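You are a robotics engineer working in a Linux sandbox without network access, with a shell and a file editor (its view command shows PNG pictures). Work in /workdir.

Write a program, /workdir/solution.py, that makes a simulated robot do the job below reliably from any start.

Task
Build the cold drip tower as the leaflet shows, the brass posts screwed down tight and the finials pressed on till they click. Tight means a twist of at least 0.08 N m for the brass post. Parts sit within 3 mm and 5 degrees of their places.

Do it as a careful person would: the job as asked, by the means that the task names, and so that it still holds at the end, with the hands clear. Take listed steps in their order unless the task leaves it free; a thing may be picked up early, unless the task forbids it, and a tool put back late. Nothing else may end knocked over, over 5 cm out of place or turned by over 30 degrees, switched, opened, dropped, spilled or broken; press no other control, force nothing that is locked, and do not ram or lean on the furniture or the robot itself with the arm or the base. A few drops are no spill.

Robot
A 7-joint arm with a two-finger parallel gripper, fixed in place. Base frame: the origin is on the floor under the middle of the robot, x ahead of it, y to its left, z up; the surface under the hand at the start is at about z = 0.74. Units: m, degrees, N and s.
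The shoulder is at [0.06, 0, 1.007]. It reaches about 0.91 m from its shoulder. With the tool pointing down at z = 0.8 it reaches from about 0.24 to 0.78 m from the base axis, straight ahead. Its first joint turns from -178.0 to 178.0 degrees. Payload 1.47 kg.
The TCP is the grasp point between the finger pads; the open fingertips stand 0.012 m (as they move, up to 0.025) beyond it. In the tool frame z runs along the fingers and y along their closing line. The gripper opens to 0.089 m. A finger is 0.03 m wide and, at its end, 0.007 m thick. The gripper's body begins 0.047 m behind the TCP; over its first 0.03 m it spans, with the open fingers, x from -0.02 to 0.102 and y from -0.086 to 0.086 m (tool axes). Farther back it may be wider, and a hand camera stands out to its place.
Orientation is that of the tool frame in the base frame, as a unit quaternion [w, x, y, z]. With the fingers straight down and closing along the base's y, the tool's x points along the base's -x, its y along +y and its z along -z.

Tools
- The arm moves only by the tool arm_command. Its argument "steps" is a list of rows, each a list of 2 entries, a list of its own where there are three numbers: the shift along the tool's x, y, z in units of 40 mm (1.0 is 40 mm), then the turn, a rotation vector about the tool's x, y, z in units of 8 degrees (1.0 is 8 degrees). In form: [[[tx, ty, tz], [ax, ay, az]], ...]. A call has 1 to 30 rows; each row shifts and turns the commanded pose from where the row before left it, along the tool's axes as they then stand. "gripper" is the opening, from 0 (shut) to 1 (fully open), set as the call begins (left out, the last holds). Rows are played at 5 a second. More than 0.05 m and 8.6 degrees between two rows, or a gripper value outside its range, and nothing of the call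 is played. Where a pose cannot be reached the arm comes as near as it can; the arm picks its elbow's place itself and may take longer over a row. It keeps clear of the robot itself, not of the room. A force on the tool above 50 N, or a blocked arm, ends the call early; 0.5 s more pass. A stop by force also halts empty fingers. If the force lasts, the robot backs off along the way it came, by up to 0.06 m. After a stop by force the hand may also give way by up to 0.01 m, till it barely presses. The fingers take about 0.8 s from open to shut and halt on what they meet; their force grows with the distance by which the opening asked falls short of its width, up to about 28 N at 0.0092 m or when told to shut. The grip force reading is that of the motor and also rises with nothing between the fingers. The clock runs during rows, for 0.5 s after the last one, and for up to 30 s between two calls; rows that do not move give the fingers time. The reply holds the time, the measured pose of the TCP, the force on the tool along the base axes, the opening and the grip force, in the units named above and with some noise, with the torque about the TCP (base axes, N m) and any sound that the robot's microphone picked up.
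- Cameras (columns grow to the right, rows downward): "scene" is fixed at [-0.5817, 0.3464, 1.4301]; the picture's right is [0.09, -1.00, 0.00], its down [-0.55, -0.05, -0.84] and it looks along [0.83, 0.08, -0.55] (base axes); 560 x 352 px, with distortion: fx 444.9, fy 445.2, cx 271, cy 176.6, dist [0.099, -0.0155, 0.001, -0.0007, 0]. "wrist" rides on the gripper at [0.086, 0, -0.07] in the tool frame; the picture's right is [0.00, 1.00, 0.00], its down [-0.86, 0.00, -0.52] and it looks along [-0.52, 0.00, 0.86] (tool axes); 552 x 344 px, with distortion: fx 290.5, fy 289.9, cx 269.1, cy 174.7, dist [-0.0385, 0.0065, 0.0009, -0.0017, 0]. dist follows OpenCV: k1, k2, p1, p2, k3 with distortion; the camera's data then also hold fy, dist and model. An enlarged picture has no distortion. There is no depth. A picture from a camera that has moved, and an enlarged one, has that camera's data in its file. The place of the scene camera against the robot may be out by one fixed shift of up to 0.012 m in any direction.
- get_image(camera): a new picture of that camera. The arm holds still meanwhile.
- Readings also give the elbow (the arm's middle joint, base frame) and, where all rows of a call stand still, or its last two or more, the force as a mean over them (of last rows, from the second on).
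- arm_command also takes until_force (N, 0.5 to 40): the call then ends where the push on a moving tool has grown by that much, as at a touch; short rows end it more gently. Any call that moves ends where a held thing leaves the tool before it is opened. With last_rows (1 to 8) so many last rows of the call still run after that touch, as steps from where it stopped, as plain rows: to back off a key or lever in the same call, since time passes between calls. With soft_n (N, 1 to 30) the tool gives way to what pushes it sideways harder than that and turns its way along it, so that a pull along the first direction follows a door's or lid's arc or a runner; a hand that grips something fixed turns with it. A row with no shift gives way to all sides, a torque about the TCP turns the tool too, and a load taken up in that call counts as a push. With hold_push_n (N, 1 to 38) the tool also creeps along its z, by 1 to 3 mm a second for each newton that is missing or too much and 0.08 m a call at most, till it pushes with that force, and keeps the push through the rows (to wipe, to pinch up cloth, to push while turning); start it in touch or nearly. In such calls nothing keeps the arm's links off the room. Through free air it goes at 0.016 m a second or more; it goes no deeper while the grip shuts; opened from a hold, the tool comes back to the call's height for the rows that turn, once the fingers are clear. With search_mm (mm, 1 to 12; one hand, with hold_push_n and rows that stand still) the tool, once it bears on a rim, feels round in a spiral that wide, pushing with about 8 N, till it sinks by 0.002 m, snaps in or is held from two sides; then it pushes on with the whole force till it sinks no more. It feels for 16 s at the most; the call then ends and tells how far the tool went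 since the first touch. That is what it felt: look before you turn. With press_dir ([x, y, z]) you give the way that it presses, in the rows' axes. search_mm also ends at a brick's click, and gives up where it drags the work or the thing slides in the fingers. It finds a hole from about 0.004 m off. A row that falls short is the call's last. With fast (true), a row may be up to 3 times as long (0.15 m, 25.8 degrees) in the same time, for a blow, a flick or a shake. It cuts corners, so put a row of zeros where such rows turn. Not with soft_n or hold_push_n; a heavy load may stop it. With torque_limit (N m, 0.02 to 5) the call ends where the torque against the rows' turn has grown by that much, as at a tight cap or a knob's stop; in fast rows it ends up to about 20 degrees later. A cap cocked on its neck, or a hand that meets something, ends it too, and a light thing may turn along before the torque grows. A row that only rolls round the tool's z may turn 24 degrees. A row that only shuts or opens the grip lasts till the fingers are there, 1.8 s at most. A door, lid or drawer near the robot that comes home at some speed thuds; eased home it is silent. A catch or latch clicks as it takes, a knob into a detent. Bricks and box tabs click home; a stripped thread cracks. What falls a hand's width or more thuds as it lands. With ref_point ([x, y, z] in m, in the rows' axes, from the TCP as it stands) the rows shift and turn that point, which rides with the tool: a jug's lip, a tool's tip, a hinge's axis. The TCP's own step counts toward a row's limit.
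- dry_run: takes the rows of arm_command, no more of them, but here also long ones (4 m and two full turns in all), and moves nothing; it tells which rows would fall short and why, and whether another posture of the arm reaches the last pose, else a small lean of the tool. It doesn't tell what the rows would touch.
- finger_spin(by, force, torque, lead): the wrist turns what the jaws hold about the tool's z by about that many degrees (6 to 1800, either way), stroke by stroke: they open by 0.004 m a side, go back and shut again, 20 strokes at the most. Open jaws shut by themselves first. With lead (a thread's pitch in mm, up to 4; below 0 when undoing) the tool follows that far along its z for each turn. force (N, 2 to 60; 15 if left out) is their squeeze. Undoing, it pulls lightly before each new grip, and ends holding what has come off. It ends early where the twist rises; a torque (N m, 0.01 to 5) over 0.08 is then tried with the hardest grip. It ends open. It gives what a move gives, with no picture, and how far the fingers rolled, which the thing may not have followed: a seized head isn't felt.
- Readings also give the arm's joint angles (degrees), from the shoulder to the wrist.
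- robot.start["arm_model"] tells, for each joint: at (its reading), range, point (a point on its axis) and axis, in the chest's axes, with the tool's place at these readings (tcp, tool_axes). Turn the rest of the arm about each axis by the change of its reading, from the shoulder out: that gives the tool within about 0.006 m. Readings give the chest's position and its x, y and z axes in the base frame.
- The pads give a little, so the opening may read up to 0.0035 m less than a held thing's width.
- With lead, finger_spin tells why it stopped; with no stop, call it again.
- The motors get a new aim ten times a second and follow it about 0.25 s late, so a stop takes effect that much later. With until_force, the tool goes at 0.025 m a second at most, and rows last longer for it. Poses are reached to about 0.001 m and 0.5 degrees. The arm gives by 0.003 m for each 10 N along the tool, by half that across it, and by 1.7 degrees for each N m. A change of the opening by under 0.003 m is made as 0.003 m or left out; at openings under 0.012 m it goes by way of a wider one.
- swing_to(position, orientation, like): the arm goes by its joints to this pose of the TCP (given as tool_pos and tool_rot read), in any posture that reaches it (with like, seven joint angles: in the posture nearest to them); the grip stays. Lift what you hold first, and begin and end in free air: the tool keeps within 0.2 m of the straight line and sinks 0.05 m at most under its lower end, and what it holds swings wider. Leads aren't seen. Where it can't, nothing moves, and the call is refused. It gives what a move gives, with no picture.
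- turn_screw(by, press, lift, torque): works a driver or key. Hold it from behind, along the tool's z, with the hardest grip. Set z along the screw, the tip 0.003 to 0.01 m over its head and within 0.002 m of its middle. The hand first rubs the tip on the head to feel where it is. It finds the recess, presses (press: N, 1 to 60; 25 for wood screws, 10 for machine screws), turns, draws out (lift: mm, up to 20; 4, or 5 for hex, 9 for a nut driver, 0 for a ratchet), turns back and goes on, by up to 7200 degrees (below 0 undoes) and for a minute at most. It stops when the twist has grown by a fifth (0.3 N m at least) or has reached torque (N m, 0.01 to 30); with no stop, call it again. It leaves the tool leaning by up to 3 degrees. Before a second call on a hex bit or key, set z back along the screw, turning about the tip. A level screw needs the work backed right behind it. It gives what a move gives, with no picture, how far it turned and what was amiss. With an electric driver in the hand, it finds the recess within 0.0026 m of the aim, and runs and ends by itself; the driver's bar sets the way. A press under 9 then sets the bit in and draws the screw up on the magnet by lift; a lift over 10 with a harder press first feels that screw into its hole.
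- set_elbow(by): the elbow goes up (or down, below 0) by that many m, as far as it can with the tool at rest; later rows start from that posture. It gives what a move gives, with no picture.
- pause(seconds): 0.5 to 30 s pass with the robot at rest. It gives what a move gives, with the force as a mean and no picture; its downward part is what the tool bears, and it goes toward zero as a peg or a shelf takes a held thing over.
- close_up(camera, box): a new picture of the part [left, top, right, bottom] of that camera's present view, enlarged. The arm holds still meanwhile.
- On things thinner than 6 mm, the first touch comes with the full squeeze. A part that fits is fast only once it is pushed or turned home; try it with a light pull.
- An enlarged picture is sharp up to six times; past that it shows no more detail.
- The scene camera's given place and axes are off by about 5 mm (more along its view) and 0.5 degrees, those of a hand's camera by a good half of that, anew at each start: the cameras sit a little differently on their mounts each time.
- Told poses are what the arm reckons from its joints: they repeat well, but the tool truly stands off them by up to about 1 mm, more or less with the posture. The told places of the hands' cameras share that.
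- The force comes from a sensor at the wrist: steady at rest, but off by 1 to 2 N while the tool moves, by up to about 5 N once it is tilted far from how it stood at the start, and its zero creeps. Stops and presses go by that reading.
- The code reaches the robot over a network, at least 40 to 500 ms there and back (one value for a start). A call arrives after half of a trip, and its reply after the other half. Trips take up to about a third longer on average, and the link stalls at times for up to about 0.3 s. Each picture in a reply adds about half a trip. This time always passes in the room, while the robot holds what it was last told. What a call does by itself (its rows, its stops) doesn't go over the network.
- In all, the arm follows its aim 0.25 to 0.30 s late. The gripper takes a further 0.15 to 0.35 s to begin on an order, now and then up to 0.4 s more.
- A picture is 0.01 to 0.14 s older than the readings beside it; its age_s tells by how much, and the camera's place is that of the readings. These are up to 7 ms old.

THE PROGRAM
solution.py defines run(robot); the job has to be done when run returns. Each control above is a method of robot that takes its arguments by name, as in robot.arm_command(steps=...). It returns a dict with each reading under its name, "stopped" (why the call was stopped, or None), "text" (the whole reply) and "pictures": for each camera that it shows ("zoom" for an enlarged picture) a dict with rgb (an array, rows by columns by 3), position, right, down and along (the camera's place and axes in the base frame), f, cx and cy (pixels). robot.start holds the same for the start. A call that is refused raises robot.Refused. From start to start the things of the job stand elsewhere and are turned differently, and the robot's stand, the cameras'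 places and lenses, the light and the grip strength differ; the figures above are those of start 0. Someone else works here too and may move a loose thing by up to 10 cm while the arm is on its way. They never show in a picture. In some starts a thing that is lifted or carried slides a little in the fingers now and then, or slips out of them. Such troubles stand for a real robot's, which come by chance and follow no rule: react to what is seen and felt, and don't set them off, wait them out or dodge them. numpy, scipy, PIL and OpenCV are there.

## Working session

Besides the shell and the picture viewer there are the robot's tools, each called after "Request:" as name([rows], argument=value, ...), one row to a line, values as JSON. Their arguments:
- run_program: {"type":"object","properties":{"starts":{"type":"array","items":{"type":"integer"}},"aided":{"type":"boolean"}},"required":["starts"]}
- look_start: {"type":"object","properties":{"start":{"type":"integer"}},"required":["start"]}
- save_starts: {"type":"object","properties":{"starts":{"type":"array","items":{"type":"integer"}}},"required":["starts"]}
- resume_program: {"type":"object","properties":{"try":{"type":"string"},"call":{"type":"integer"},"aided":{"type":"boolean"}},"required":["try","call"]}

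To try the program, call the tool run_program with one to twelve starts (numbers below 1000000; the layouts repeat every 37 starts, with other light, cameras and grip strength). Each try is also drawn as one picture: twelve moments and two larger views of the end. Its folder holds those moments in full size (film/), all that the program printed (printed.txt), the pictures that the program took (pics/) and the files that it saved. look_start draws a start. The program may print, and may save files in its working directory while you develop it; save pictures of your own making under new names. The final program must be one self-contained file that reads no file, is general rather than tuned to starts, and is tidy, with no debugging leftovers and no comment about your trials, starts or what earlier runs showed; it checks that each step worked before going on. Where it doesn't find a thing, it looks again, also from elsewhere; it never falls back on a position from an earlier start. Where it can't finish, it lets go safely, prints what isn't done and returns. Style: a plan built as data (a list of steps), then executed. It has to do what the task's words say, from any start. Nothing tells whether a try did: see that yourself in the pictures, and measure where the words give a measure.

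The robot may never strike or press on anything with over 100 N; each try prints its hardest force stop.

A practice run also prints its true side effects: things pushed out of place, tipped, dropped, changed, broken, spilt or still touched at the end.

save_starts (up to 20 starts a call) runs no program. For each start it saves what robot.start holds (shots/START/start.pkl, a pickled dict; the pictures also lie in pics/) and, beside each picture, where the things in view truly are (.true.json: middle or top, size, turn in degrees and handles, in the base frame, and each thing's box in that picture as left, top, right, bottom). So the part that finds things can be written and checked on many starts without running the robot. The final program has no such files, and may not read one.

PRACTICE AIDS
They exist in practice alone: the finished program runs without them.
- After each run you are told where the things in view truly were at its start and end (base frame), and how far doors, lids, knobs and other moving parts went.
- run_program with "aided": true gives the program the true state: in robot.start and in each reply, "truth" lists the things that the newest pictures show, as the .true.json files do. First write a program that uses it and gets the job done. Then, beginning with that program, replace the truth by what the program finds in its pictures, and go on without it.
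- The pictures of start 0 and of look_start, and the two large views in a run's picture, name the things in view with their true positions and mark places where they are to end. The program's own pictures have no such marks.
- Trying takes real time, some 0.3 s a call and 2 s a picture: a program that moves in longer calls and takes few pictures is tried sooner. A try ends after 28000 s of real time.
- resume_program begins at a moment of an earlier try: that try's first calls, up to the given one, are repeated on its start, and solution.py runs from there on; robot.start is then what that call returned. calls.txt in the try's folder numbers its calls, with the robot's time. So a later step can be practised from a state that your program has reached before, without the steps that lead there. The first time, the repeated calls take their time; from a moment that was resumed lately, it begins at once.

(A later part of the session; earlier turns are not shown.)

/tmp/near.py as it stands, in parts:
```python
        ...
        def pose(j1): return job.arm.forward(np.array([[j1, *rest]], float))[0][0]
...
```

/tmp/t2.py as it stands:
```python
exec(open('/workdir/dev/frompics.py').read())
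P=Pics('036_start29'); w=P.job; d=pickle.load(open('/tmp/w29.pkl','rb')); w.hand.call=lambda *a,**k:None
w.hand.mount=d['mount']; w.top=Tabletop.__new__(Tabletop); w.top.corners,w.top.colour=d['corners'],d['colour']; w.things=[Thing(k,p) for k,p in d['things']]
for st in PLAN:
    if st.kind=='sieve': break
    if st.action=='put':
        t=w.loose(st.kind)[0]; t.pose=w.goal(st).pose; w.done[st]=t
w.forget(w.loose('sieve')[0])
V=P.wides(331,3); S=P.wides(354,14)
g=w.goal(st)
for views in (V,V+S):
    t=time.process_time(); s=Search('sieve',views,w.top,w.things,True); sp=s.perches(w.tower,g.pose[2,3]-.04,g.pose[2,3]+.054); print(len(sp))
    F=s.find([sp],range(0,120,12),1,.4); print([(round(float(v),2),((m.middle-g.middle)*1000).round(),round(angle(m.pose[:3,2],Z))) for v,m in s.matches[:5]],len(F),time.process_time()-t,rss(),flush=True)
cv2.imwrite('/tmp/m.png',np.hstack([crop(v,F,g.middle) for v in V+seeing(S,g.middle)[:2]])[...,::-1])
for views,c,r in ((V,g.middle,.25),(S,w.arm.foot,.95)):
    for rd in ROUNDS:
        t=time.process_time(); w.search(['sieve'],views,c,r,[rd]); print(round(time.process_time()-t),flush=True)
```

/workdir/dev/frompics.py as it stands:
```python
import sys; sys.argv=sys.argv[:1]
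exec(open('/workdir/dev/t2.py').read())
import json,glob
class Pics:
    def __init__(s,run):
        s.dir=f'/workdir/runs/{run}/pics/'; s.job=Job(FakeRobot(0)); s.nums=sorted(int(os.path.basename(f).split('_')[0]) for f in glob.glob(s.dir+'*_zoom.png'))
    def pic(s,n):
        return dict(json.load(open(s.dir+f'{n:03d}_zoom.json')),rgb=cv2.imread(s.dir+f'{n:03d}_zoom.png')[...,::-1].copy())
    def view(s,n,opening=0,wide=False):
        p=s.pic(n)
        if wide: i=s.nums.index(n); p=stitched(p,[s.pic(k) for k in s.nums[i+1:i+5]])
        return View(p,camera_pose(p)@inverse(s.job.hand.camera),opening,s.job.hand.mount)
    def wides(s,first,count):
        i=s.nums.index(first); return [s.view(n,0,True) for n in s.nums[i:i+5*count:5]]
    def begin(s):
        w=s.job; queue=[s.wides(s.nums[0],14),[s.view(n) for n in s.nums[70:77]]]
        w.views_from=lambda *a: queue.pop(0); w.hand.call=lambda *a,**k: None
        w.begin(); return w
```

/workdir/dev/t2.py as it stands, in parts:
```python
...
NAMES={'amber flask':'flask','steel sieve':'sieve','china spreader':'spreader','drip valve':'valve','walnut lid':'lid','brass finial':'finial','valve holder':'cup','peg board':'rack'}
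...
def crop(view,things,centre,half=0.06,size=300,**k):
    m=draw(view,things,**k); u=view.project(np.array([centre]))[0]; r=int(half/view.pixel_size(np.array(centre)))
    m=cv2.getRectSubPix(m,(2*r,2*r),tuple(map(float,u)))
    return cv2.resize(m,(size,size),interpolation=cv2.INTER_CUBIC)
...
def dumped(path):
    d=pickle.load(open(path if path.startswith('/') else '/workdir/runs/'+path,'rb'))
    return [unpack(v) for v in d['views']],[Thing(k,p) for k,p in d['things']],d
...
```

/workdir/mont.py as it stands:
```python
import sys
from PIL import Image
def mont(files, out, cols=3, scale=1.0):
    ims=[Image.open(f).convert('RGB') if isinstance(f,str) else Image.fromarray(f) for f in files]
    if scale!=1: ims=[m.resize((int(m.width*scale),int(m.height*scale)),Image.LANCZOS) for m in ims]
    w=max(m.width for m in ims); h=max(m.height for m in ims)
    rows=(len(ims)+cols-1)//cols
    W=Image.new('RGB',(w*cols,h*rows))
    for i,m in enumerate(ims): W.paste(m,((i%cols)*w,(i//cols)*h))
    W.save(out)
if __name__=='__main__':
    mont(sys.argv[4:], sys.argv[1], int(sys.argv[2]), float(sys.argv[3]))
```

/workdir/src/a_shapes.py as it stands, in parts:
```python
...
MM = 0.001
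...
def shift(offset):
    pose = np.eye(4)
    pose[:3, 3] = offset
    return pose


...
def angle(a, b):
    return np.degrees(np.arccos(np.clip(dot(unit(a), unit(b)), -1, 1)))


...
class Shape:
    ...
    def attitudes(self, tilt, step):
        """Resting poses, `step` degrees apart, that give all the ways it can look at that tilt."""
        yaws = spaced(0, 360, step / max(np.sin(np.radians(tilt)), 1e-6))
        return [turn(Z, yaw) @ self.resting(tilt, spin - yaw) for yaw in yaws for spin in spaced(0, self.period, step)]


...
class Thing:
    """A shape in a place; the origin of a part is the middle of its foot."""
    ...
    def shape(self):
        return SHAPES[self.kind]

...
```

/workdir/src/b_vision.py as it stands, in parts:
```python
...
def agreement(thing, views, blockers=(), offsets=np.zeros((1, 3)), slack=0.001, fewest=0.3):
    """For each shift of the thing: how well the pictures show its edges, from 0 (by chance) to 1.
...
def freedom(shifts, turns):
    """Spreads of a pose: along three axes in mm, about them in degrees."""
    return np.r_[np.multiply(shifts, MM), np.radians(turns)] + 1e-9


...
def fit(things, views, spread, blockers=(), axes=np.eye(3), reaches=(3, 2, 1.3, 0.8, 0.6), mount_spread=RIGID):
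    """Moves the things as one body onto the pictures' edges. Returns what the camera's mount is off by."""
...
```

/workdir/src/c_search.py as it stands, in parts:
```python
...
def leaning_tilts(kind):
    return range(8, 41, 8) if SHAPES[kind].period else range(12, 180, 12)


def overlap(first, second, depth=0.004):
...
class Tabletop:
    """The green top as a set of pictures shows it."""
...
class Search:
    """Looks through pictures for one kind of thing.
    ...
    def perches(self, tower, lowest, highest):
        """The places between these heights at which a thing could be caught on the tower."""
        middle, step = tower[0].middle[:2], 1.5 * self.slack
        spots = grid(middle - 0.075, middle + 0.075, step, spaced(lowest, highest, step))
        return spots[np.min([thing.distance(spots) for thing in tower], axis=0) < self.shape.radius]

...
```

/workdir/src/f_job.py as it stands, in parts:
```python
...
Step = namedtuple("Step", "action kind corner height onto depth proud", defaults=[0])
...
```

```bash
cd /workdir && cat dev/hooks.py dev/none.py dev/ed.py dev/lg.sh dev/sum.sh dev/res.sh dev/st.py dev/t2.py; ls runs/037_start85 runs/037_start85/s | head -60
```

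```text
import pickle, time, resource, os
np.set_printoptions(precision=2, suppress=True, linewidth=200)
_T0 = time.time()
_LOG = open('log.txt', 'w')
_N = [0]
_NAMES = {'amber flask': 'flask', 'steel sieve': 'sieve', 'china spreader': 'spreader', 'drip valve': 'valve', 'walnut lid': 'lid', 'brass finial': 'finial'}
def log(*a): print(*a, file=_LOG, flush=True)
def packview(v): return dict(png=cv2.imencode('.png', v.rgb)[1], f=v.f, centre=v.centre, told=v.told, pose=v.pose, open=np.packbits(v.open))
def dump(name, views, job, **more):
    pickle.dump(dict(views=[packview(v) for v in views], things=[(t.kind, t.pose) for t in job.things], mount=job.hand.mount,
                     corners=job.top.corners, colour=job.top.colour, start={k: v for k, v in job.hand.robot.start.items() if k != 'pictures'},
                     held=job.held and (job.held.kind, job.held.pose), tool=job.hand.tool, truth=job.hand.reading.get('truth'),
                     done=[(tuple(s), job.things.index(t)) for s, t in job.done.items()], **more), open(f'{name}.pkl', 'wb'))
def show(name, view, things, job, blockers=None):
    _N[0] += 1
    os.makedirs('v', exist_ok=True)
    name = f'v/{_N[0]:03d}_{name}_{things[0].kind.replace(" ", "")}'
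    dump(name, [view], job, subject=[(t.kind, t.pose) for t in things])
    m = view.rgb.copy()
    for t in things:
        P, W = contour(t, view.eye, job.besides() if blockers is None else blockers)
        for u in view.project(P)[::2]:
            if np.abs(u).max() < 5000: cv2.circle(m, tuple(np.int32(u * 16)), 8, (255, 0, 255), -1, cv2.LINE_AA, 4)
        near = [k for k in job.hand.reading.get('truth') or [] if _NAMES.get(k['name'], k['name']) == t.kind and 'centre' in k]
        if near and name.count('seat') == 0:
            k = min(near, key=lambda k: norm(k['centre'] - t.middle))
            log('      truth-est', name, (k['centre'] - t.middle) * 1000, 'tilt', k.get('tilt'), round(angle(t.pose[:3, 2], Z), 1))
    cv2.imwrite(name + '.jpg', m[..., ::-1])
def save(job):
    os.makedirs('s', exist_ok=True)
    pickle.dump(dict(things=[(t.kind, t.pose) for t in job.things], mount=job.hand.mount, corners=job.top.corners, colour=job.top.colour,
                     held=job.held and (job.held.kind, job.held.pose), hold=job.hold and (job.hold.pose, job.hold.pinch, job.hold.width, job.hold.wide, 0), first=job.taken and job.taken[1], doubt=job.doubt, refuge=job.refuge,
                     start=job.hand.robot.start, calls=job.hand.calls,
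                     done=[(tuple(s), job.things.index(t)) for s, t in job.done.items()]), open(f's/{job.hand.calls}.pkl', 'wb'))
def restore(robot, path):
    d = pickle.load(open(path, 'rb'))
    now = robot.start
    class R:
        start, Refused = d['start'], robot.Refused
        def __getattr__(s, k): return getattr(robot, k)
    job = Job(R())
    job.hand.reading = {**d['start'], **now}
    job.hand.mount, job.hand.calls = d['mount'], d['calls']
    job.top = Tabletop.__new__(Tabletop); job.top.corners, job.top.colour = d['corners'], d['colour']
    job.things = [Thing(k, p) for k, p in d['things']]
    job.done = {Step(*s): job.things[i] for s, i in d['done']}
    job.held, job.hold, job.doubt, job.refuge = d['held'] and Thing(*d['held']), d['hold'] and Hold(*d['hold']), d['doubt'], d['refuge']
    job.taken = job.hold, d['first']
    job.hand.call('pause', seconds=0.5)
    return job

import re
def sub(f,a,b):
    f='/workdir/src/'+[x for x in __import__('os').listdir('/workdir/src') if x.startswith(f) and x.endswith('.py')][0]
    s=open(f).read(); assert s.count(a)==1,(f,a,s.count(a)); open(f,'w').write(s.replace(a,b))
def between(f,a,b,new):
    """replace from the start of a up to (not including) b"""
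    f='/workdir/src/'+[x for x in __import__('os').listdir('/workdir/src') if x.startswith(f) and x.endswith('.py')][0]
    s=open(f).read(); assert s.count(a)==1,(f,a,s.count(a)); i=s.index(a); j=s.index(b,i+1) if b else len(s); open(f,'w').write(s[:i]+new+s[j:])
#!/bin/bash
# lg.sh RUN [from-pattern] [n]
grep -v "^ search\|slide miss\|^joint\|^elbow\|^chest\|^strokes\|^stopped\|^fing\|^open\|^ft_\|truth-est" /workdir/runs/$1/log.txt | sed -n "/${2:-.}/,\$p" | sed 's/stopped in row [0-9]*: the force on the tool changed.*/F/; s/  */ /g; s/0000000[0-9]*//' | cut -c1-190 | head -${3:-60}
#!/bin/bash
# sum.sh RUNPREFIX
for d in /workdir/runs/$1_start*; do echo "$(basename $d) tight $(grep -c 'spin.*rose to the torque' $d/log.txt) snap $(grep -c 'HEARD snap' $d/log.txt) heard [$(grep HEARD $d/log.txt | grep -v snap | awk '{print $2}' | sort | uniq -c | tr -s ' \n' ' ')] lost $(grep -c LOST $d/log.txt) searched $(grep -c '  searched' $d/log.txt) pushed $(grep -c '  pushed' $d/log.txt) parks $(grep -c 'to parking' $d/log.txt) $(grep END $d/log.txt)"; done
#!/bin/bash
# res.sh RUN CALL
cat > /tmp/res.py <<F

def run(robot):
    job = restore(robot, '/workdir/runs/$1/s/$2.pkl')
    job.carry_out(PLAN)
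    job.stand_clear()
    print('left', [describe(step) for step in PLAN if step not in job.done])
F
/workdir/build.sh /tmp/res.py
import sys; sys.argv=sys.argv[:1]
exec(open('/workdir/dev/t2.py').read())
def state(path):
    d=pickle.load(open('/workdir/runs/'+path,'rb')); r=FakeRobot(0); r.start=d['start']; w=Job(r)
    w.hand.mount=d['mount']; w.top=Tabletop.__new__(Tabletop); w.top.corners,w.top.colour=d['corners'],d['colour']
    w.things=[Thing(k,p) for k,p in d['things']]; w.done={Step(*s):w.things[i] for s,i in d['done']}
    return w,d
import sys,pickle,time,os,resource
os.environ['OPENBLAS_NUM_THREADS']='1'
sys.path.insert(0,'/workdir')
from mont import mont
for f in sorted(x[:-3] for x in os.listdir('/workdir/src') if x.endswith('.py')): exec(compile(open(f'/workdir/src/{f}.py').read(),f,'exec'))
np.set_printoptions(precision=4, suppress=True, linewidth=200)
NAMES={'amber flask':'flask','steel sieve':'sieve','china spreader':'spreader','drip valve':'valve','walnut lid':'lid','brass finial':'finial','valve holder':'cup','peg board':'rack'}
def mkview(v,M=np.eye(4)):
    T=v['told']
    return View(dict(rgb=cv2.imdecode(v['png'],1),f=v['f'],cx=v['centre'][0],cy=v['centre'][1],position=T[:3,3],right=T[:3,0],down=T[:3,1],along=T[:3,2]),v['tool'],v['opening'],M)
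def load(n,M=np.eye(4)):
    d=pickle.load(open(f'/workdir/runs/012_start{n}/data.pkl','rb'))
    return [mkview(v,M) for v in d['views']],[mkview(v,M) for v in d['cal']],list(d['truth'].values())
def draw(view,things,blockers=None,col=(255,0,255),k=1):
    m=cv2.resize(np.uint8(view.rgb),None,fx=k,fy=k,interpolation=cv2.INTER_CUBIC)
    o=cv2.resize(np.uint8(view.open),None,fx=k,fy=k)==0; m[o]=m[o]//2+np.uint8([0,0,60])
    for t in things:
        P,W=contour(t,view.eye,things if blockers is None else blockers)
        for u in (view.project(P)+.5)*k-.5:
            if np.abs(u).max()<5000: cv2.circle(m,tuple(np.int32(u*16)),8,col,-1,cv2.LINE_AA,4)
    return m
def rss(): return resource.getrusage(resource.RUSAGE_SELF).ru_maxrss//1024
STARTS=[38,2,41,42,45,9,14]
def world(n):
    c=pickle.load(open(f'/workdir/runs/012_start{n}/cal.pkl','rb'))
    V,C,T=load(n,c['M'])
    return V,C,T,[Thing(k,p) for k,p in c['things']]
def crop(view,things,centre,half=0.06,size=300,**k):
    m=draw(view,things,**k); u=view.project(np.array([centre]))[0]; r=int(half/view.pixel_size(np.array(centre)))
    m=cv2.getRectSubPix(m,(2*r,2*r),tuple(map(float,u)))
    return cv2.resize(m,(size,size),interpolation=cv2.INTER_CUBIC)
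def seeing(V,p): return [v for v in V if (0<v.project(np.array([p]))[0]).all() and (v.project(np.array([p]))[0]<v.rgb.shape[1::-1]).all()]
class FakeRobot:
    class Refused(Exception): pass
    def __init__(s,n): s.start=pickle.load(open(f'/workdir/shots/{n}/start.pkl','rb'))
def fakeview(h,tool,opening=0):
    c=tool@h.camera; L=h.lens
    return View(dict(rgb=np.zeros_like(L['rgb']),f=L['f'],cx=L['cx'],cy=L['cy'],position=c[:3,3],right=c[:3,0],down=c[:3,1],along=c[:3,2]),tool,opening,np.eye(4))

def log(*a): print(*a)
def dump(*a,**k): pass
def unpack(d):
    v=View.__new__(View); v.rgb=cv2.imdecode(d['png'],1); v.f,v.centre,v.told,v.pose=d['f'],d['centre'],d['told'],d['pose']; v.fields={}
    v.open=np.unpackbits(d['open'])[:v.rgb.shape[0]*v.rgb.shape[1]].reshape(v.rgb.shape[:2])>0
    return v
def dumped(path):
    d=pickle.load(open(path if path.startswith('/') else '/workdir/runs/'+path,'rb'))
    return [unpack(v) for v in d['views']],[Thing(k,p) for k,p in d['things']],d
def offline(path,n=0):
    V,K,d=dumped(path); r=FakeRobot(n); r.start={**r.start,**d['start']}; w=globals().get('Job',Workplace)(r); w.top=Tabletop(V); w.things=K; w.hand.mount=d['mount']
    return w,V,d
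def show(*a,**k): pass
def save(*a,**k): pass
runs/037_start85:
again326.pkl
again409.pkl
again457.pkl
again482.pkl
again507.pkl
again530.pkl
cal.pkl
calls.txt
film
film.png
log.txt
perch349.pkl
perch432.pkl
pics
printed.txt
s
solution.py
survey.pkl
v

runs/037_start85/s:
143.pkl
161.pkl
171.pkl
192.pkl
203.pkl
219.pkl
230.pkl
249.pkl
268.pkl
288.pkl
300.pkl
371.pkl
386.pkl
432.pkl
457.pkl
482.pkl
507.pkl
530.pkl
```

```bash
cd /workdir && dev/lg.sh 037_start85 "DROP spreader" 60; echo; dev/lg.sh 037_start88 "DROP spreader" 50; ls runs/037_start88/*.pkl
```

```text
DROP spreader [-8.73 4.15 0. ] calls 382
 LOST spreader [0.4 0.01 1. ] foot 0.254 inset 0.206 from tower 0.01 opening 0.0
TROUBLE the spreader slipped out of the fingers
STEP put the spreader t 1115.6 real 1531 calls 386
 tower 0.74 0.74 [-0.19 -0.12 -0. ] [ 0. -0. 0.01]
 confirm cup 0.92 [-0.25 0.12 -0. ]
 confirm water cylinder 0.69 [-0.16 0.24 -0. ]
 confirm black post 0.95 [-0.3 -0.05 -0. ]
 confirm valve 0.91 [-0.15 -0.16 -0. ]
 confirm finial 0.7 [0.09 0.06 0.06]
 built brass post [0.54]
 built brass post [0.61]
 built brass post [0.61]
 built walnut yoke [0.56]
 built sieve [0.49]
 perched spreader [(0.6, array([-1., 13., 9.]), 106), (0.59, array([ 3., 16., 7.]), 104), (0.57, array([-3., 4., 9.]), 0), (0.24, array([-42., 3., -15.]), 83)]
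TROUBLE there is no room for the hand where the spreader goes
STEP put the spreader t 1212.2 real 1755 calls 432
 tower 0.73 0.73 [-0.29 -0.18 0. ] [ 0. 0. -0.04]
 confirm cup 0.91 [ 0.11 0.06 -0. ]
 confirm water cylinder 0.68 [ 0.05 0.09 -0. ]
 confirm black post 0.96 [-0.21 -0.44 -0. ]
 confirm valve 0.91 [ 0.2 -0.07 0. ]
 confirm finial 0.7 [-0.48 -0.17 0.76]
 built brass post [0.52]
 built brass post [0.59]
 built brass post [0.61]
 built walnut yoke [0.54]
 built sieve [0.46]
TROUBLE there is no room for the hand where the spreader goes
STEP put the spreader t 1271.8 real 1846 calls 457
 tower 0.73 0.74 [-0.31 -0.27 0. ] [0. 0. 0.]
 confirm cup 0.91 [-0.03 -0.34 -0. ]
 confirm water cylinder 0.69 [-0.09 -0.26 -0. ]
 confirm valve 0.91 [-0.13 0.07 -0. ]
 confirm finial 0.7 [ 0.25 0.26 -0.54]
 built brass post [0.53]
 built brass post [0.59]
 built brass post [0.61]
 built walnut yoke [0.55]
 built sieve [0.48]
TROUBLE there is no room for the hand where the spreader goes
STEP put the spreader t 1329.8 real 1913 calls 482
 tower 0.73 0.73 [-0.22 -0.19 0. ] [ 0. -0. -0.03]
 confirm cup 0.91 [ 0.15 0.2 -0. ]
 confirm water cylinder 0.69 [ 0.1 0.18 -0. ]
 confirm valve 0.91 [ 0.04 0.09 -0. ]
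 confirm finial 0.7 [ 0.22 -0.04 -0.02]
 built brass post [0.53]
 built brass post [0.6]
 built brass post [0.6]
 built walnut yoke [0.55]
 built sieve [0.47]
TROUBLE there is no room for the hand where the spreader goes
STEP put the spreader t 1386.0 real 1970 calls 507
 tower 0.73 0.74 [-0.16 -0.17 0. ] [ 0. -0. -0.01]
 confirm cup 0.92 [-0.05 0.05 -0. ]
 confirm water cylinder 0.69 [-0.06 0.06 -0. ]
 confirm black post 0.95 [ 0.44 0.41 -0. ]
 confirm valve 0.91 [0.08 0.05 0. ]

DROP spreader [-3.19 -4.43 0. ] calls 326
 LOST spreader [ 0.46 -0.04 1. ] foot 0.254 inset 0.212 from tower 0.006 opening 0.0
TROUBLE the spreader slipped out of the fingers
STEP put the spreader t 884.5 real 899 calls 330
 tower 0.75 0.75 [0.03 0.06 0. ] [-0. -0. 0.04]
 confirm cup 0.93 [ 0.14 -0.51 -0. ]
 confirm lid 0.77 [ 0.19 -0.46 -0. ]
 confirm water cylinder 0.75 [ 0.07 -0.39 -0. ]
 confirm valve 0.83 [ 0.17 -0.47 -0. ]
 confirm finial 0.61 [ 0.11 -0.16 -0.14]
 confirm finial 0.73 [ 0.26 -0.75 0.28]
 built brass post [0.6]
 built brass post [0.56]
 built brass post [0.56]
 built walnut yoke [0.6]
 built sieve [0.55]
 perched spreader [(0.73, array([-1., -7., 14.]), 170), (0.71, array([-3., -3., 9.]), 0), (0.45, array([-1., -7., 19.]), 164), (0.33, array([-3., 36., 39.]), 56)]
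TROUBLE there is no room for the hand where the spreader goes
STEP put the spreader t 995.4 real 1141 calls 376
 tower 0.76 0.76 [0.03 0.14 0. ] [-0. -0. 0.06]
 confirm cup 0.92 [-0.16 0. -0. ]
 confirm lid 0.75 [-0.25 0.26 -0. ]
 confirm water cylinder 0.76 [-0.18 0.18 0. ]
 confirm valve 0.83 [-0.23 0.08 -0. ]
 confirm finial 0.67 [-0.01 0.18 0.08]
 confirm finial 0.71 [-0.28 0.11 -0.03]
 built brass post [0.62]
 built brass post [0.57]
 built brass post [0.56]
 built walnut yoke [0.59]
 built sieve [0.53]
TROUBLE there is no room for the hand where the spreader goes
STEP put the spreader t 1077.2 real 1328 calls 399
 tower 0.76 0.75 [-0.06 0.08 0. ] [-0. -0. 0.03]
 confirm cup 0.92 [ 0.42 -0.26 -0. ]
 confirm lid 0.75 [ 0.29 -0.18 -0. ]
 confirm water cylinder 0.72 [-0.08 0.22 0. ]
 confirm valve 0.83 [-0.22 0.21 -0. ]
 confirm finial 0.63 [-0.26 -0.24 0.22]
 confirm finial 0.69 [-0.06 0.09 0.12]
 built brass post [0.6]
 built brass post [0.57]
 built brass post [0.55]
 built walnut yoke [0.59]
 built sieve [0.54]
TROUBLE there is no room for the hand where the spreader goes
STEP put the spreader t 1163.0 real 1521 calls 425
 tower 0.76 0.76 [-0.08 -0.06 0. ] [-0. -0. 0.04]
 confirm cup 0.92 [-0. -0.09 -0. ]
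 confirm lid 0.75 [ 0.03 -0.23 -0. ]
runs/037_start88/again313.pkl
runs/037_start88/again352.pkl
runs/037_start88/again398.pkl
runs/037_start88/again424.pkl
runs/037_start88/again450.pkl
runs/037_start88/again476.pkl
runs/037_start88/cal.pkl
runs/037_start88/perch375.pkl
runs/037_start88/survey.pkl
```

```bash
cd /workdir && cat > /tmp/p1.py <<'E'
import sys; sys.argv=sys.argv[:1]
exec(open('/workdir/dev/t2.py').read())
import glob
ims=[]
for p in ['037_start85/perch432.pkl']+[x.split('runs/')[1] for x in sorted(glob.glob('/workdir/runs/037_start88/perch*.pkl'))]:
    V,K,d=dumped(p)
    print(p,d['step'],len(V))
    base=[t for t in K if t.kind=='base'][0]
    st=Step(*d['step'])
    goal=Thing(st.kind,base.pose@shift(st.height*MM*Z))
    for v in V: ims.append(crop(v,[t for t in K if t.kind==st.kind],goal.middle,0.06,400))
m=np.vstack([np.hstack(ims[i:i+3]) for i in range(0,len(ims)//3*3,3)])
cv2.imwrite('/tmp/m.png',m[...,::-1])
E
python3 /tmp/p1.py
```

```text
037_start85/perch432.pkl ('put', 'spreader', None, 179, 'sieve', 8, 0) 3
037_start88/perch375.pkl ('put', 'spreader', None, 179, 'sieve', 8, 0) 3
```

View /tmp/m.png

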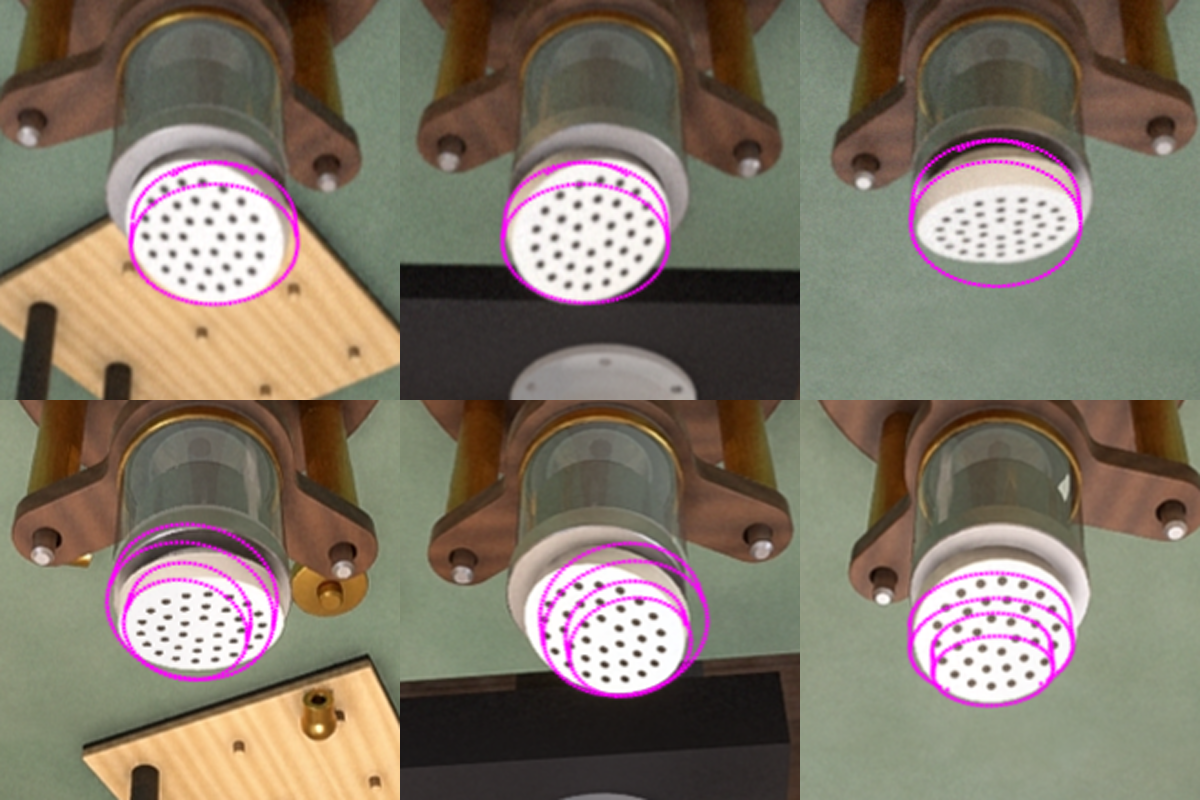

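```bash
cd /workdir && ls runs/*/perch*.pkl; cat > /tmp/p2.py <<'E'
import sys; sys.argv=sys.argv[:1]
exec(open('/workdir/dev/t2.py').read())
import glob
for p in sorted(glob.glob('/workdir/runs/*/perch*.pkl')):
    V,K,d=dumped(p)
    st=Step(*d['step'])
    base=[t for t in K if t.kind=='base'][0]
    goal=Thing(st.kind,base.pose@shift(st.height*MM*Z))
    tr=[k for k in d['truth'] or [] if NAMES.get(k['name'],k['name'])==st.kind]
    print(p[14:],st.kind,len(V),[{a:b for a,b in k.items() if a not in('box','size','name')} for k in tr], [(np.round((np.array(k['centre'])-goal.middle)*1000,1)) for k in tr], [((t.middle-goal.middle)*1000, round(angle(t.pose[:3,2],Z))) for t in K if t.kind==st.kind])
E
python3 /tmp/p2.py; cat dev/frompics.py
```

```text
runs/037_start83/perch468.pkl
runs/037_start84/perch325.pkl
runs/037_start84/perch376.pkl
runs/037_start84/perch422.pkl
runs/037_start84/perch469.pkl
runs/037_start84/perch517.pkl
runs/037_start85/perch349.pkl
runs/037_start85/perch432.pkl
runs/037_start86/perch464.pkl
runs/037_start86/perch513.pkl
runs/037_start86/perch559.pkl
runs/037_start86/perch606.pkl
runs/037_start86/perch766.pkl
runs/037_start87/perch328.pkl
runs/037_start87/perch381.pkl
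runs/037_start87/perch426.pkl
runs/037_start87/perch473.pkl
runs/037_start87/perch519.pkl
runs/037_start88/perch375.pkl
037_start83/perch468.pkl maple yoke 3 [{'centre': [0.33, 0.369, 0.998], 'yaw': 75.0, 'tilt': 0, 'foot_top_z': [0.992, 1.004]}] [array([-23.6,   1.3,  23. ])] [(array([-7.9086, -2.6478, 22.25  ]), 0)]
037_start84/perch325.pkl walnut yoke 3 [{'centre': [0.473, 0.279, 0.881], 'yaw': -45.0, 'tilt': 0, 'foot_top_z': [0.875, 0.887]}] [array([13.9, 18.4, 23. ])] [(array([ 2.4899,  5.7858, 22.25  ]), 0)]
037_start84/perch376.pkl walnut yoke 3 [{'centre': [0.473, 0.279, 0.881], 'yaw': -45.0, 'tilt': 0, 'foot_top_z': [0.875, 0.887]}] [array([13.9, 18.4, 23. ])] [(array([ 2.2077,  5.6089, 22.6309]), 4)]
037_start84/perch422.pkl walnut yoke 3 [{'centre': [0.473, 0.279, 0.881], 'yaw': -45.0, 'tilt': 0, 'foot_top_z': [0.875, 0.887]}] [array([13.9, 18.4, 23. ])] [(array([ 2.4023,  5.7164, 23.321 ]), 3)]
037_start84/perch469.pkl walnut yoke 3 [{'centre': [0.473, 0.279, 0.881], 'yaw': -45.0, 'tilt': 0, 'foot_top_z': [0.875, 0.887]}] [array([13.9, 18.4, 23. ])] [(array([ 2.2849,  5.6505, 22.25  ]), 0)]
037_start84/perch517.pkl walnut yoke 3 [{'centre': [0.473, 0.279, 0.881], 'yaw': -45.0, 'tilt': 0, 'foot_top_z': [0.875, 0.887]}] [array([13.9, 18.4, 23. ])] [(array([ 2.6618,  5.6545, 22.9443]), 1)]
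037_start85/perch349.pkl sieve 3 [{'centre': [0.413, 0.008, 0.926], 'yaw': -78.0, 'tilt': 31, 'foot_top_z': [0.888, 0.965]}] [array([ 3.1, -2. , 20.5])] [(array([ 2.7787, -2.0152, 21.6713]), 33)]
037_start85/perch432.pkl spreader 3 [{'centre': [0.408, 0.014, 0.934], 'yaw': -68.0, 'tilt': 21, 'foot_top_z': [0.915, 0.952]}] [array([-1.9,  4. ,  6.5])] [(array([-2.8999,  4.1411,  8.7826]), 0)]
037_start86/perch464.pkl maple yoke 3 [{'centre': [0.425, 0.281, 0.998], 'yaw': -164.0, 'tilt': 0, 'foot_top_z': [0.992, 1.004]}] [array([  1.1, -16. ,  23. ])] [(array([-3.7316, -0.6492, 22.6465]), 6)]
037_start86/perch513.pkl maple yoke 3 [{'centre': [0.425, 0.281, 0.998], 'yaw': -164.0, 'tilt': 0, 'foot_top_z': [0.992, 1.004]}] [array([  1.1, -16. ,  23. ])] [(array([-4.0514, -0.3154, 22.8654]), 6)]
037_start86/perch559.pkl maple yoke 3 [{'centre': [0.425, 0.281, 0.998], 'yaw': -164.0, 'tilt': 0, 'foot_top_z': [0.992, 1.004]}] [array([  1.1, -16. ,  23. ])] [(array([-3.9494, -0.6441, 22.9002]), 6)]
037_start86/perch606.pkl maple yoke 3 [{'centre': [0.425, 0.281, 0.998], 'yaw': -164.0, 'tilt': 0, 'foot_top_z': [0.992, 1.004]}] [array([  1.1, -16. ,  23. ])] []
037_start86/perch766.pkl maple yoke 3 [{'centre': [0.425, 0.281, 0.998], 'yaw': -164.0, 'tilt': 0, 'foot_top_z': [0.992, 1.004]}] [array([  1.1, -16. ,  23. ])] [(array([-3.7552, -0.3834, 22.6041]), 6)]
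037_start87/perch328.pkl walnut yoke 3 [{'centre': [0.369, 0.343, 0.881], 'yaw': 74.0, 'tilt': 0, 'foot_top_z': [0.875, 0.887]}] [array([-20.1,  10.7,  23. ])] [(array([-4.6358,  5.9291, 22.25  ]), 0)]
037_start87/perch381.pkl walnut yoke 3 [{'centre': [0.369, 0.343, 0.881], 'yaw': 74.0, 'tilt': 0, 'foot_top_z': [0.875, 0.887]}] [array([-20.1,  10.7,  23. ])] [(array([-4.6087,  6.1165, 22.25  ]), 0)]
037_start87/perch426.pkl walnut yoke 3 [{'centre': [0.369, 0.343, 0.881], 'yaw': 74.0, 'tilt': 0, 'foot_top_z': [0.875, 0.887]}] [array([-20.1,  10.7,  23. ])] [(array([-4.6716,  6.0656, 22.25  ]), 0)]
037_start87/perch473.pkl walnut yoke 3 [{'centre': [0.369, 0.343, 0.881], 'yaw': 74.0, 'tilt': 0, 'foot_top_z': [0.875, 0.887]}] [array([-20.1,  10.7,  23. ])] [(array([-4.583 ,  5.9851, 22.25  ]), 0)]
037_start87/perch519.pkl walnut yoke 3 [{'centre': [0.369, 0.343, 0.881], 'yaw': 74.0, 'tilt': 0, 'foot_top_z': [0.875, 0.887]}] [array([-20.1,  10.7,  23. ])] [(array([-4.6631,  6.103 , 22.25  ]), 0)]
037_start88/perch375.pkl spreader 3 [{'centre': [0.459, -0.043, 0.933], 'yaw': 119.0, 'tilt': 14, 'foot_top_z': [0.917, 0.95]}] [array([-2.1, -3. ,  5.5])] [(array([-0.5978, -7.4647, 13.5954]), 170)]
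import sys; sys.argv=sys.argv[:1]
exec(open('/workdir/dev/t2.py').read())
import json,glob
class Pics:
    def __init__(s,run):
        s.dir=f'/workdir/runs/{run}/pics/'; s.job=Job(FakeRobot(0)); s.nums=sorted(int(os.path.basename(f).split('_')[0]) for f in glob.glob(s.dir+'*_zoom.png'))
    def pic(s,n):
        return dict(json.load(open(s.dir+f'{n:03d}_zoom.json')),rgb=cv2.imread(s.dir+f'{n:03d}_zoom.png')[...,::-1].copy())
    def view(s,n,opening=0,wide=False):
        p=s.pic(n)
        if wide: i=s.nums.index(n); p=stitched(p,[s.pic(k) for k in s.nums[i+1:i+5]])
        return View(p,camera_pose(p)@inverse(s.job.hand.camera),opening,s.job.hand.mount)
    def wides(s,first,count):
        i=s.nums.index(first); return [s.view(n,0,True) for n in s.nums[i:i+5*count:5]]
    def begin(s):
        w=s.job; queue=[s.wides(s.nums[0],14),[s.view(n) for n in s.nums[70:77]]]
        w.views_from=lambda *a: queue.pop(0); w.hand.call=lambda *a,**k: None
        w.begin(); return w
```

```bash
cd /workdir && cat > /tmp/p3.py <<'E'
import sys; ARG=sys.argv[1:]; sys.argv=sys.argv[:1]
exec(open('/workdir/dev/t2.py').read())
import glob
FREE=freedom((3,3,3),(8,8,8))
for p in ['037_start83/perch468.pkl','037_start84/perch376.pkl','037_start85/perch349.pkl','037_start85/perch432.pkl','037_start86/perch464.pkl','037_start86/perch606.pkl','037_start87/perch328.pkl','037_start88/perch375.pkl']:
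    V,K,d=dumped(p)
    st=Step(*d['step']); K0=K; K=[t for t in K if t.kind!=st.kind]
    base=[t for t in K if t.kind=='base'][0]
    tower=[base]+list(dict.fromkeys(K0[i] for s,i in d['done']))
    goal=Thing(st.kind,base.pose@shift(st.height*MM*Z))
    top=Tabletop.__new__(Tabletop); top.corners,top.colour=d['corners'],d['colour']
    tr=[k for k in d['truth'] or [] if NAMES.get(k['name'],k['name'])==st.kind][0]
    print(p,st.kind,'truth',np.round((np.array(tr['centre'])-goal.middle)*1000,1),tr['tilt'])
    for mask in (1,0):
        t0=time.time()
        s=Search(st.kind,V,top,K if mask else [t for t in K if t not in tower],fallen=True); foot=goal.pose[2,3]
        spots=s.perches(tower,foot-0.04,foot+st.depth*MM+0.02)
        tilts=[0,*leaning_tilts(st.kind)]
        att=[s.shape.attitudes(t,np.degrees(4*s.slack/s.shape.size)) for t in tilts]
        leads=sorted([l for poses in att for l in s.leads(spots,poses)],key=lambda l:-l[0])
        t1=time.time()
        leads=[l for l in leads[:400] if not any(overlap(l[1],o,0.006) for o in K)]
        res=[]
        for i,(v,t) in enumerate(leads[:40]):
            fit([t],V,FREE,K,reaches=np.geomspace(max(3,1.5*s.slack/MM),0.8,8))
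            res.append((agreement(t,V,K,fewest=1.2)[0],i,t))
        res.sort(key=lambda r:-r[0])
        print('  mask',mask,len(leads),round(t1-t0),round(time.time()-t1),[(round(float(v),2),i,((t.middle-goal.middle)*1000).round().astype(int).tolist(),round(angle(t.pose[:3,2],Z))) for v,i,t in res[:7]])
E
python3 /tmp/p3.py
```

```text
037_start83/perch468.pkl maple yoke truth [-23.6   1.3  23. ] 0
  mask 1 350 27 7 [(0.83, 1, [-8, -3, 23], 0), (0.82, 9, [-8, -3, 23], 0), (0.72, 7, [-8, -4, 22], 3), (0.6, 6, [-9, -1, 23], 6), (0.58, 8, [-8, -2, 19], 7), (0.55, 21, [-8, -1, 25], 6), (0.53, 10, [-8, -2, 22], 5)]
  mask 0 364 22 8 [(0.83, 0, [-8, -3, 23], 0), (0.82, 7, [-8, -2, 23], 1), (0.82, 1, [-8, -3, 23], 0), (0.79, 8, [-8, -3, 23], 2), (0.78, 2, [-8, -2, 23], 2), (0.73, 4, [-8, -2, 23], 4), (0.6, 10, [-9, -1, 23], 6)]
037_start84/perch376.pkl walnut yoke truth [13.9 18.4 23. ] 0
  mask 1 340 22 8 [(0.85, 5, [2, 6, 23], 0), (0.85, 2, [2, 6, 23], 0), (0.84, 4, [2, 6, 23], 0), (0.84, 7, [2, 6, 23], 0), (0.84, 1, [2, 6, 23], 0), (0.84, 6, [2, 6, 23], 1), (0.84, 0, [2, 6, 23], 0)]
  mask 0 356 23 7 [(0.85, 4, [2, 6, 23], 0), (0.85, 7, [2, 6, 23], 0), (0.84, 1, [2, 6, 23], 0), (0.84, 3, [2, 6, 23], 0), (0.84, 2, [2, 6, 23], 0), (0.84, 6, [2, 6, 23], 1), (0.84, 0, [2, 6, 23], 0)]
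037_start85/perch349.pkl sieve truth [ 3.1 -2.  20.5] 31
  mask 1 393 75 8 [(0.78, 0, [2, -2, 22], 33), (0.77, 1, [3, -2, 21], 31), (0.7, 3, [4, -3, 21], 28), (0.67, 2, [2, -2, 22], 34), (0.61, 8, [4, -2, 21], 28), (0.6, 4, [1, -5, 22], 36), (0.6, 5, [4, 0, 23], 37)]
  mask 0 384 89 5 [(0.78, 0, [2, -2, 22], 33), (0.77, 1, [3, -2, 21], 31), (0.7, 3, [4, -3, 21], 28), (0.67, 2, [2, -2, 22], 34), (0.61, 8, [4, -2, 21], 28), (0.6, 5, [1, -5, 22], 36), (0.6, 4, [4, 0, 23], 37)]
037_start85/perch432.pkl spreader truth [-1.9  4.   6.5] 21
  mask 1 374 11 5 [(0.62, 10, [-4, 14, 10], 95), (0.62, 11, [-5, 13, 10], 96), (0.58, 0, [-3, 7, 8], 3), (0.57, 5, [-1, 14, 11], 110), (0.56, 1, [-1, 13, 10], 109), (0.56, 3, [-4, 10, 14], 156), (0.56, 9, [-2, 16, 10], 119)]
  mask 0 376 28 4 [(0.93, 1, [-2, 4, 7], 17), (0.88, 0, [-3, 3, 8], 28), (0.84, 8, [0, 5, 8], 28), (0.79, 5, [-1, 2, 13], 159), (0.78, 12, [0, 4, 8], 30), (0.77, 6, [-1, 2, 14], 163), (0.76, 2, [0, 4, 14], 164)]
037_start86/perch464.pkl maple yoke truth [  1.1 -16.   23. ] 0
  mask 1 321 21 9 [(0.85, 0, [-4, 0, 23], 0), (0.63, 14, [-3, -1, 26], 8), (0.61, 5, [-3, -1, 19], 7), (0.57, 36, [-3, -1, 24], 10), (0.55, 3, [-3, -1, 18], 9), (0.51, 4, [-3, 0, 18], 5), (0.45, 9, [-1, -1, 16], 21)]
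  mask 0 349 21 11 [(0.85, 1, [-4, 0, 23], 0), (0.85, 11, [-4, 0, 23], 0), (0.85, 0, [-4, 0, 23], 0), (0.82, 27, [-4, 0, 23], 2), (0.69, 20, [-4, 0, 26], 7), (0.63, 2, [-3, -1, 26], 8), (0.59, 24, [-3, 0, 26], 11)]
037_start86/perch606.pkl maple yoke truth [  1.1 -16.   23. ] 0
  mask 1 324 25 7 [(0.85, 34, [-4, 0, 23], 0), (0.85, 16, [-4, 0, 23], 0), (0.79, 33, [-4, 0, 24], 3), (0.64, 28, [-3, 0, 27], 8), (0.59, 7, [-3, 0, 19], 7), (0.59, 26, [-3, 0, 26], 11), (0.53, 2, [-2, -1, 18], 10)]
  mask 0 340 19 7 [(0.85, 16, [-4, 0, 23], 0), (0.85, 4, [-4, 0, 23], 0), (0.85, 3, [-4, 0, 23], 0), (0.79, 10, [-4, 0, 24], 3), (0.68, 14, [-4, 0, 27], 7), (0.64, 9, [-3, 0, 27], 8), (0.59, 2, [-3, 0, 19], 7)]
037_start87/perch328.pkl walnut yoke truth [-20.1  10.7  23. ] 0
  mask 1 337 24 10 [(0.82, 2, [-5, 6, 23], 0), (0.73, 7, [-6, 7, 23], 3), (0.64, 6, [-7, 7, 25], 3), (0.61, 0, [-7, 6, 23], 7), (0.59, 11, [-3, 8, 24], 4), (0.58, 4, [-2, 7, 21], 5), (0.57, 10, [-7, 7, 23], 6)]
  mask 0 354 27 7 [(0.82, 3, [-5, 6, 23], 0), (0.73, 4, [-6, 7, 23], 3), (0.71, 6, [-6, 7, 22], 3), (0.64, 2, [-7, 7, 25], 3), (0.63, 11, [-6, 7, 23], 5), (0.61, 0, [-7, 6, 23], 7), (0.57, 13, [-7, 7, 23], 6)]
037_start88/perch375.pkl spreader truth [-2.1 -3.   5.5] 14
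  mask 1 394 5 4 [(0.75, 0, [-4, -5, 7], 3), (0.59, 1, [-2, -10, 15], 166), (0.51, 3, [1, -10, 16], 167), (0.48, 29, [-7, -7, 17], 152), (0.45, 7, [-2, -10, 17], 150), (0.44, 18, [-10, -8, 14], 154), (0.42, 6, [-1, -10, 17], 150)]
  mask 0 394 22 4 [(0.95, 0, [-2, -3, 7], 11), (0.91, 8, [-2, -2, 8], 26), (0.91, 19, [-2, -2, 8], 23), (0.91, 11, [0, -4, 5], 15), (0.88, 18, [0, -5, 5], 13), (0.88, 1, [1, -2, 13], 165), (0.86, 2, [-1, -1, 13], 167)]
```

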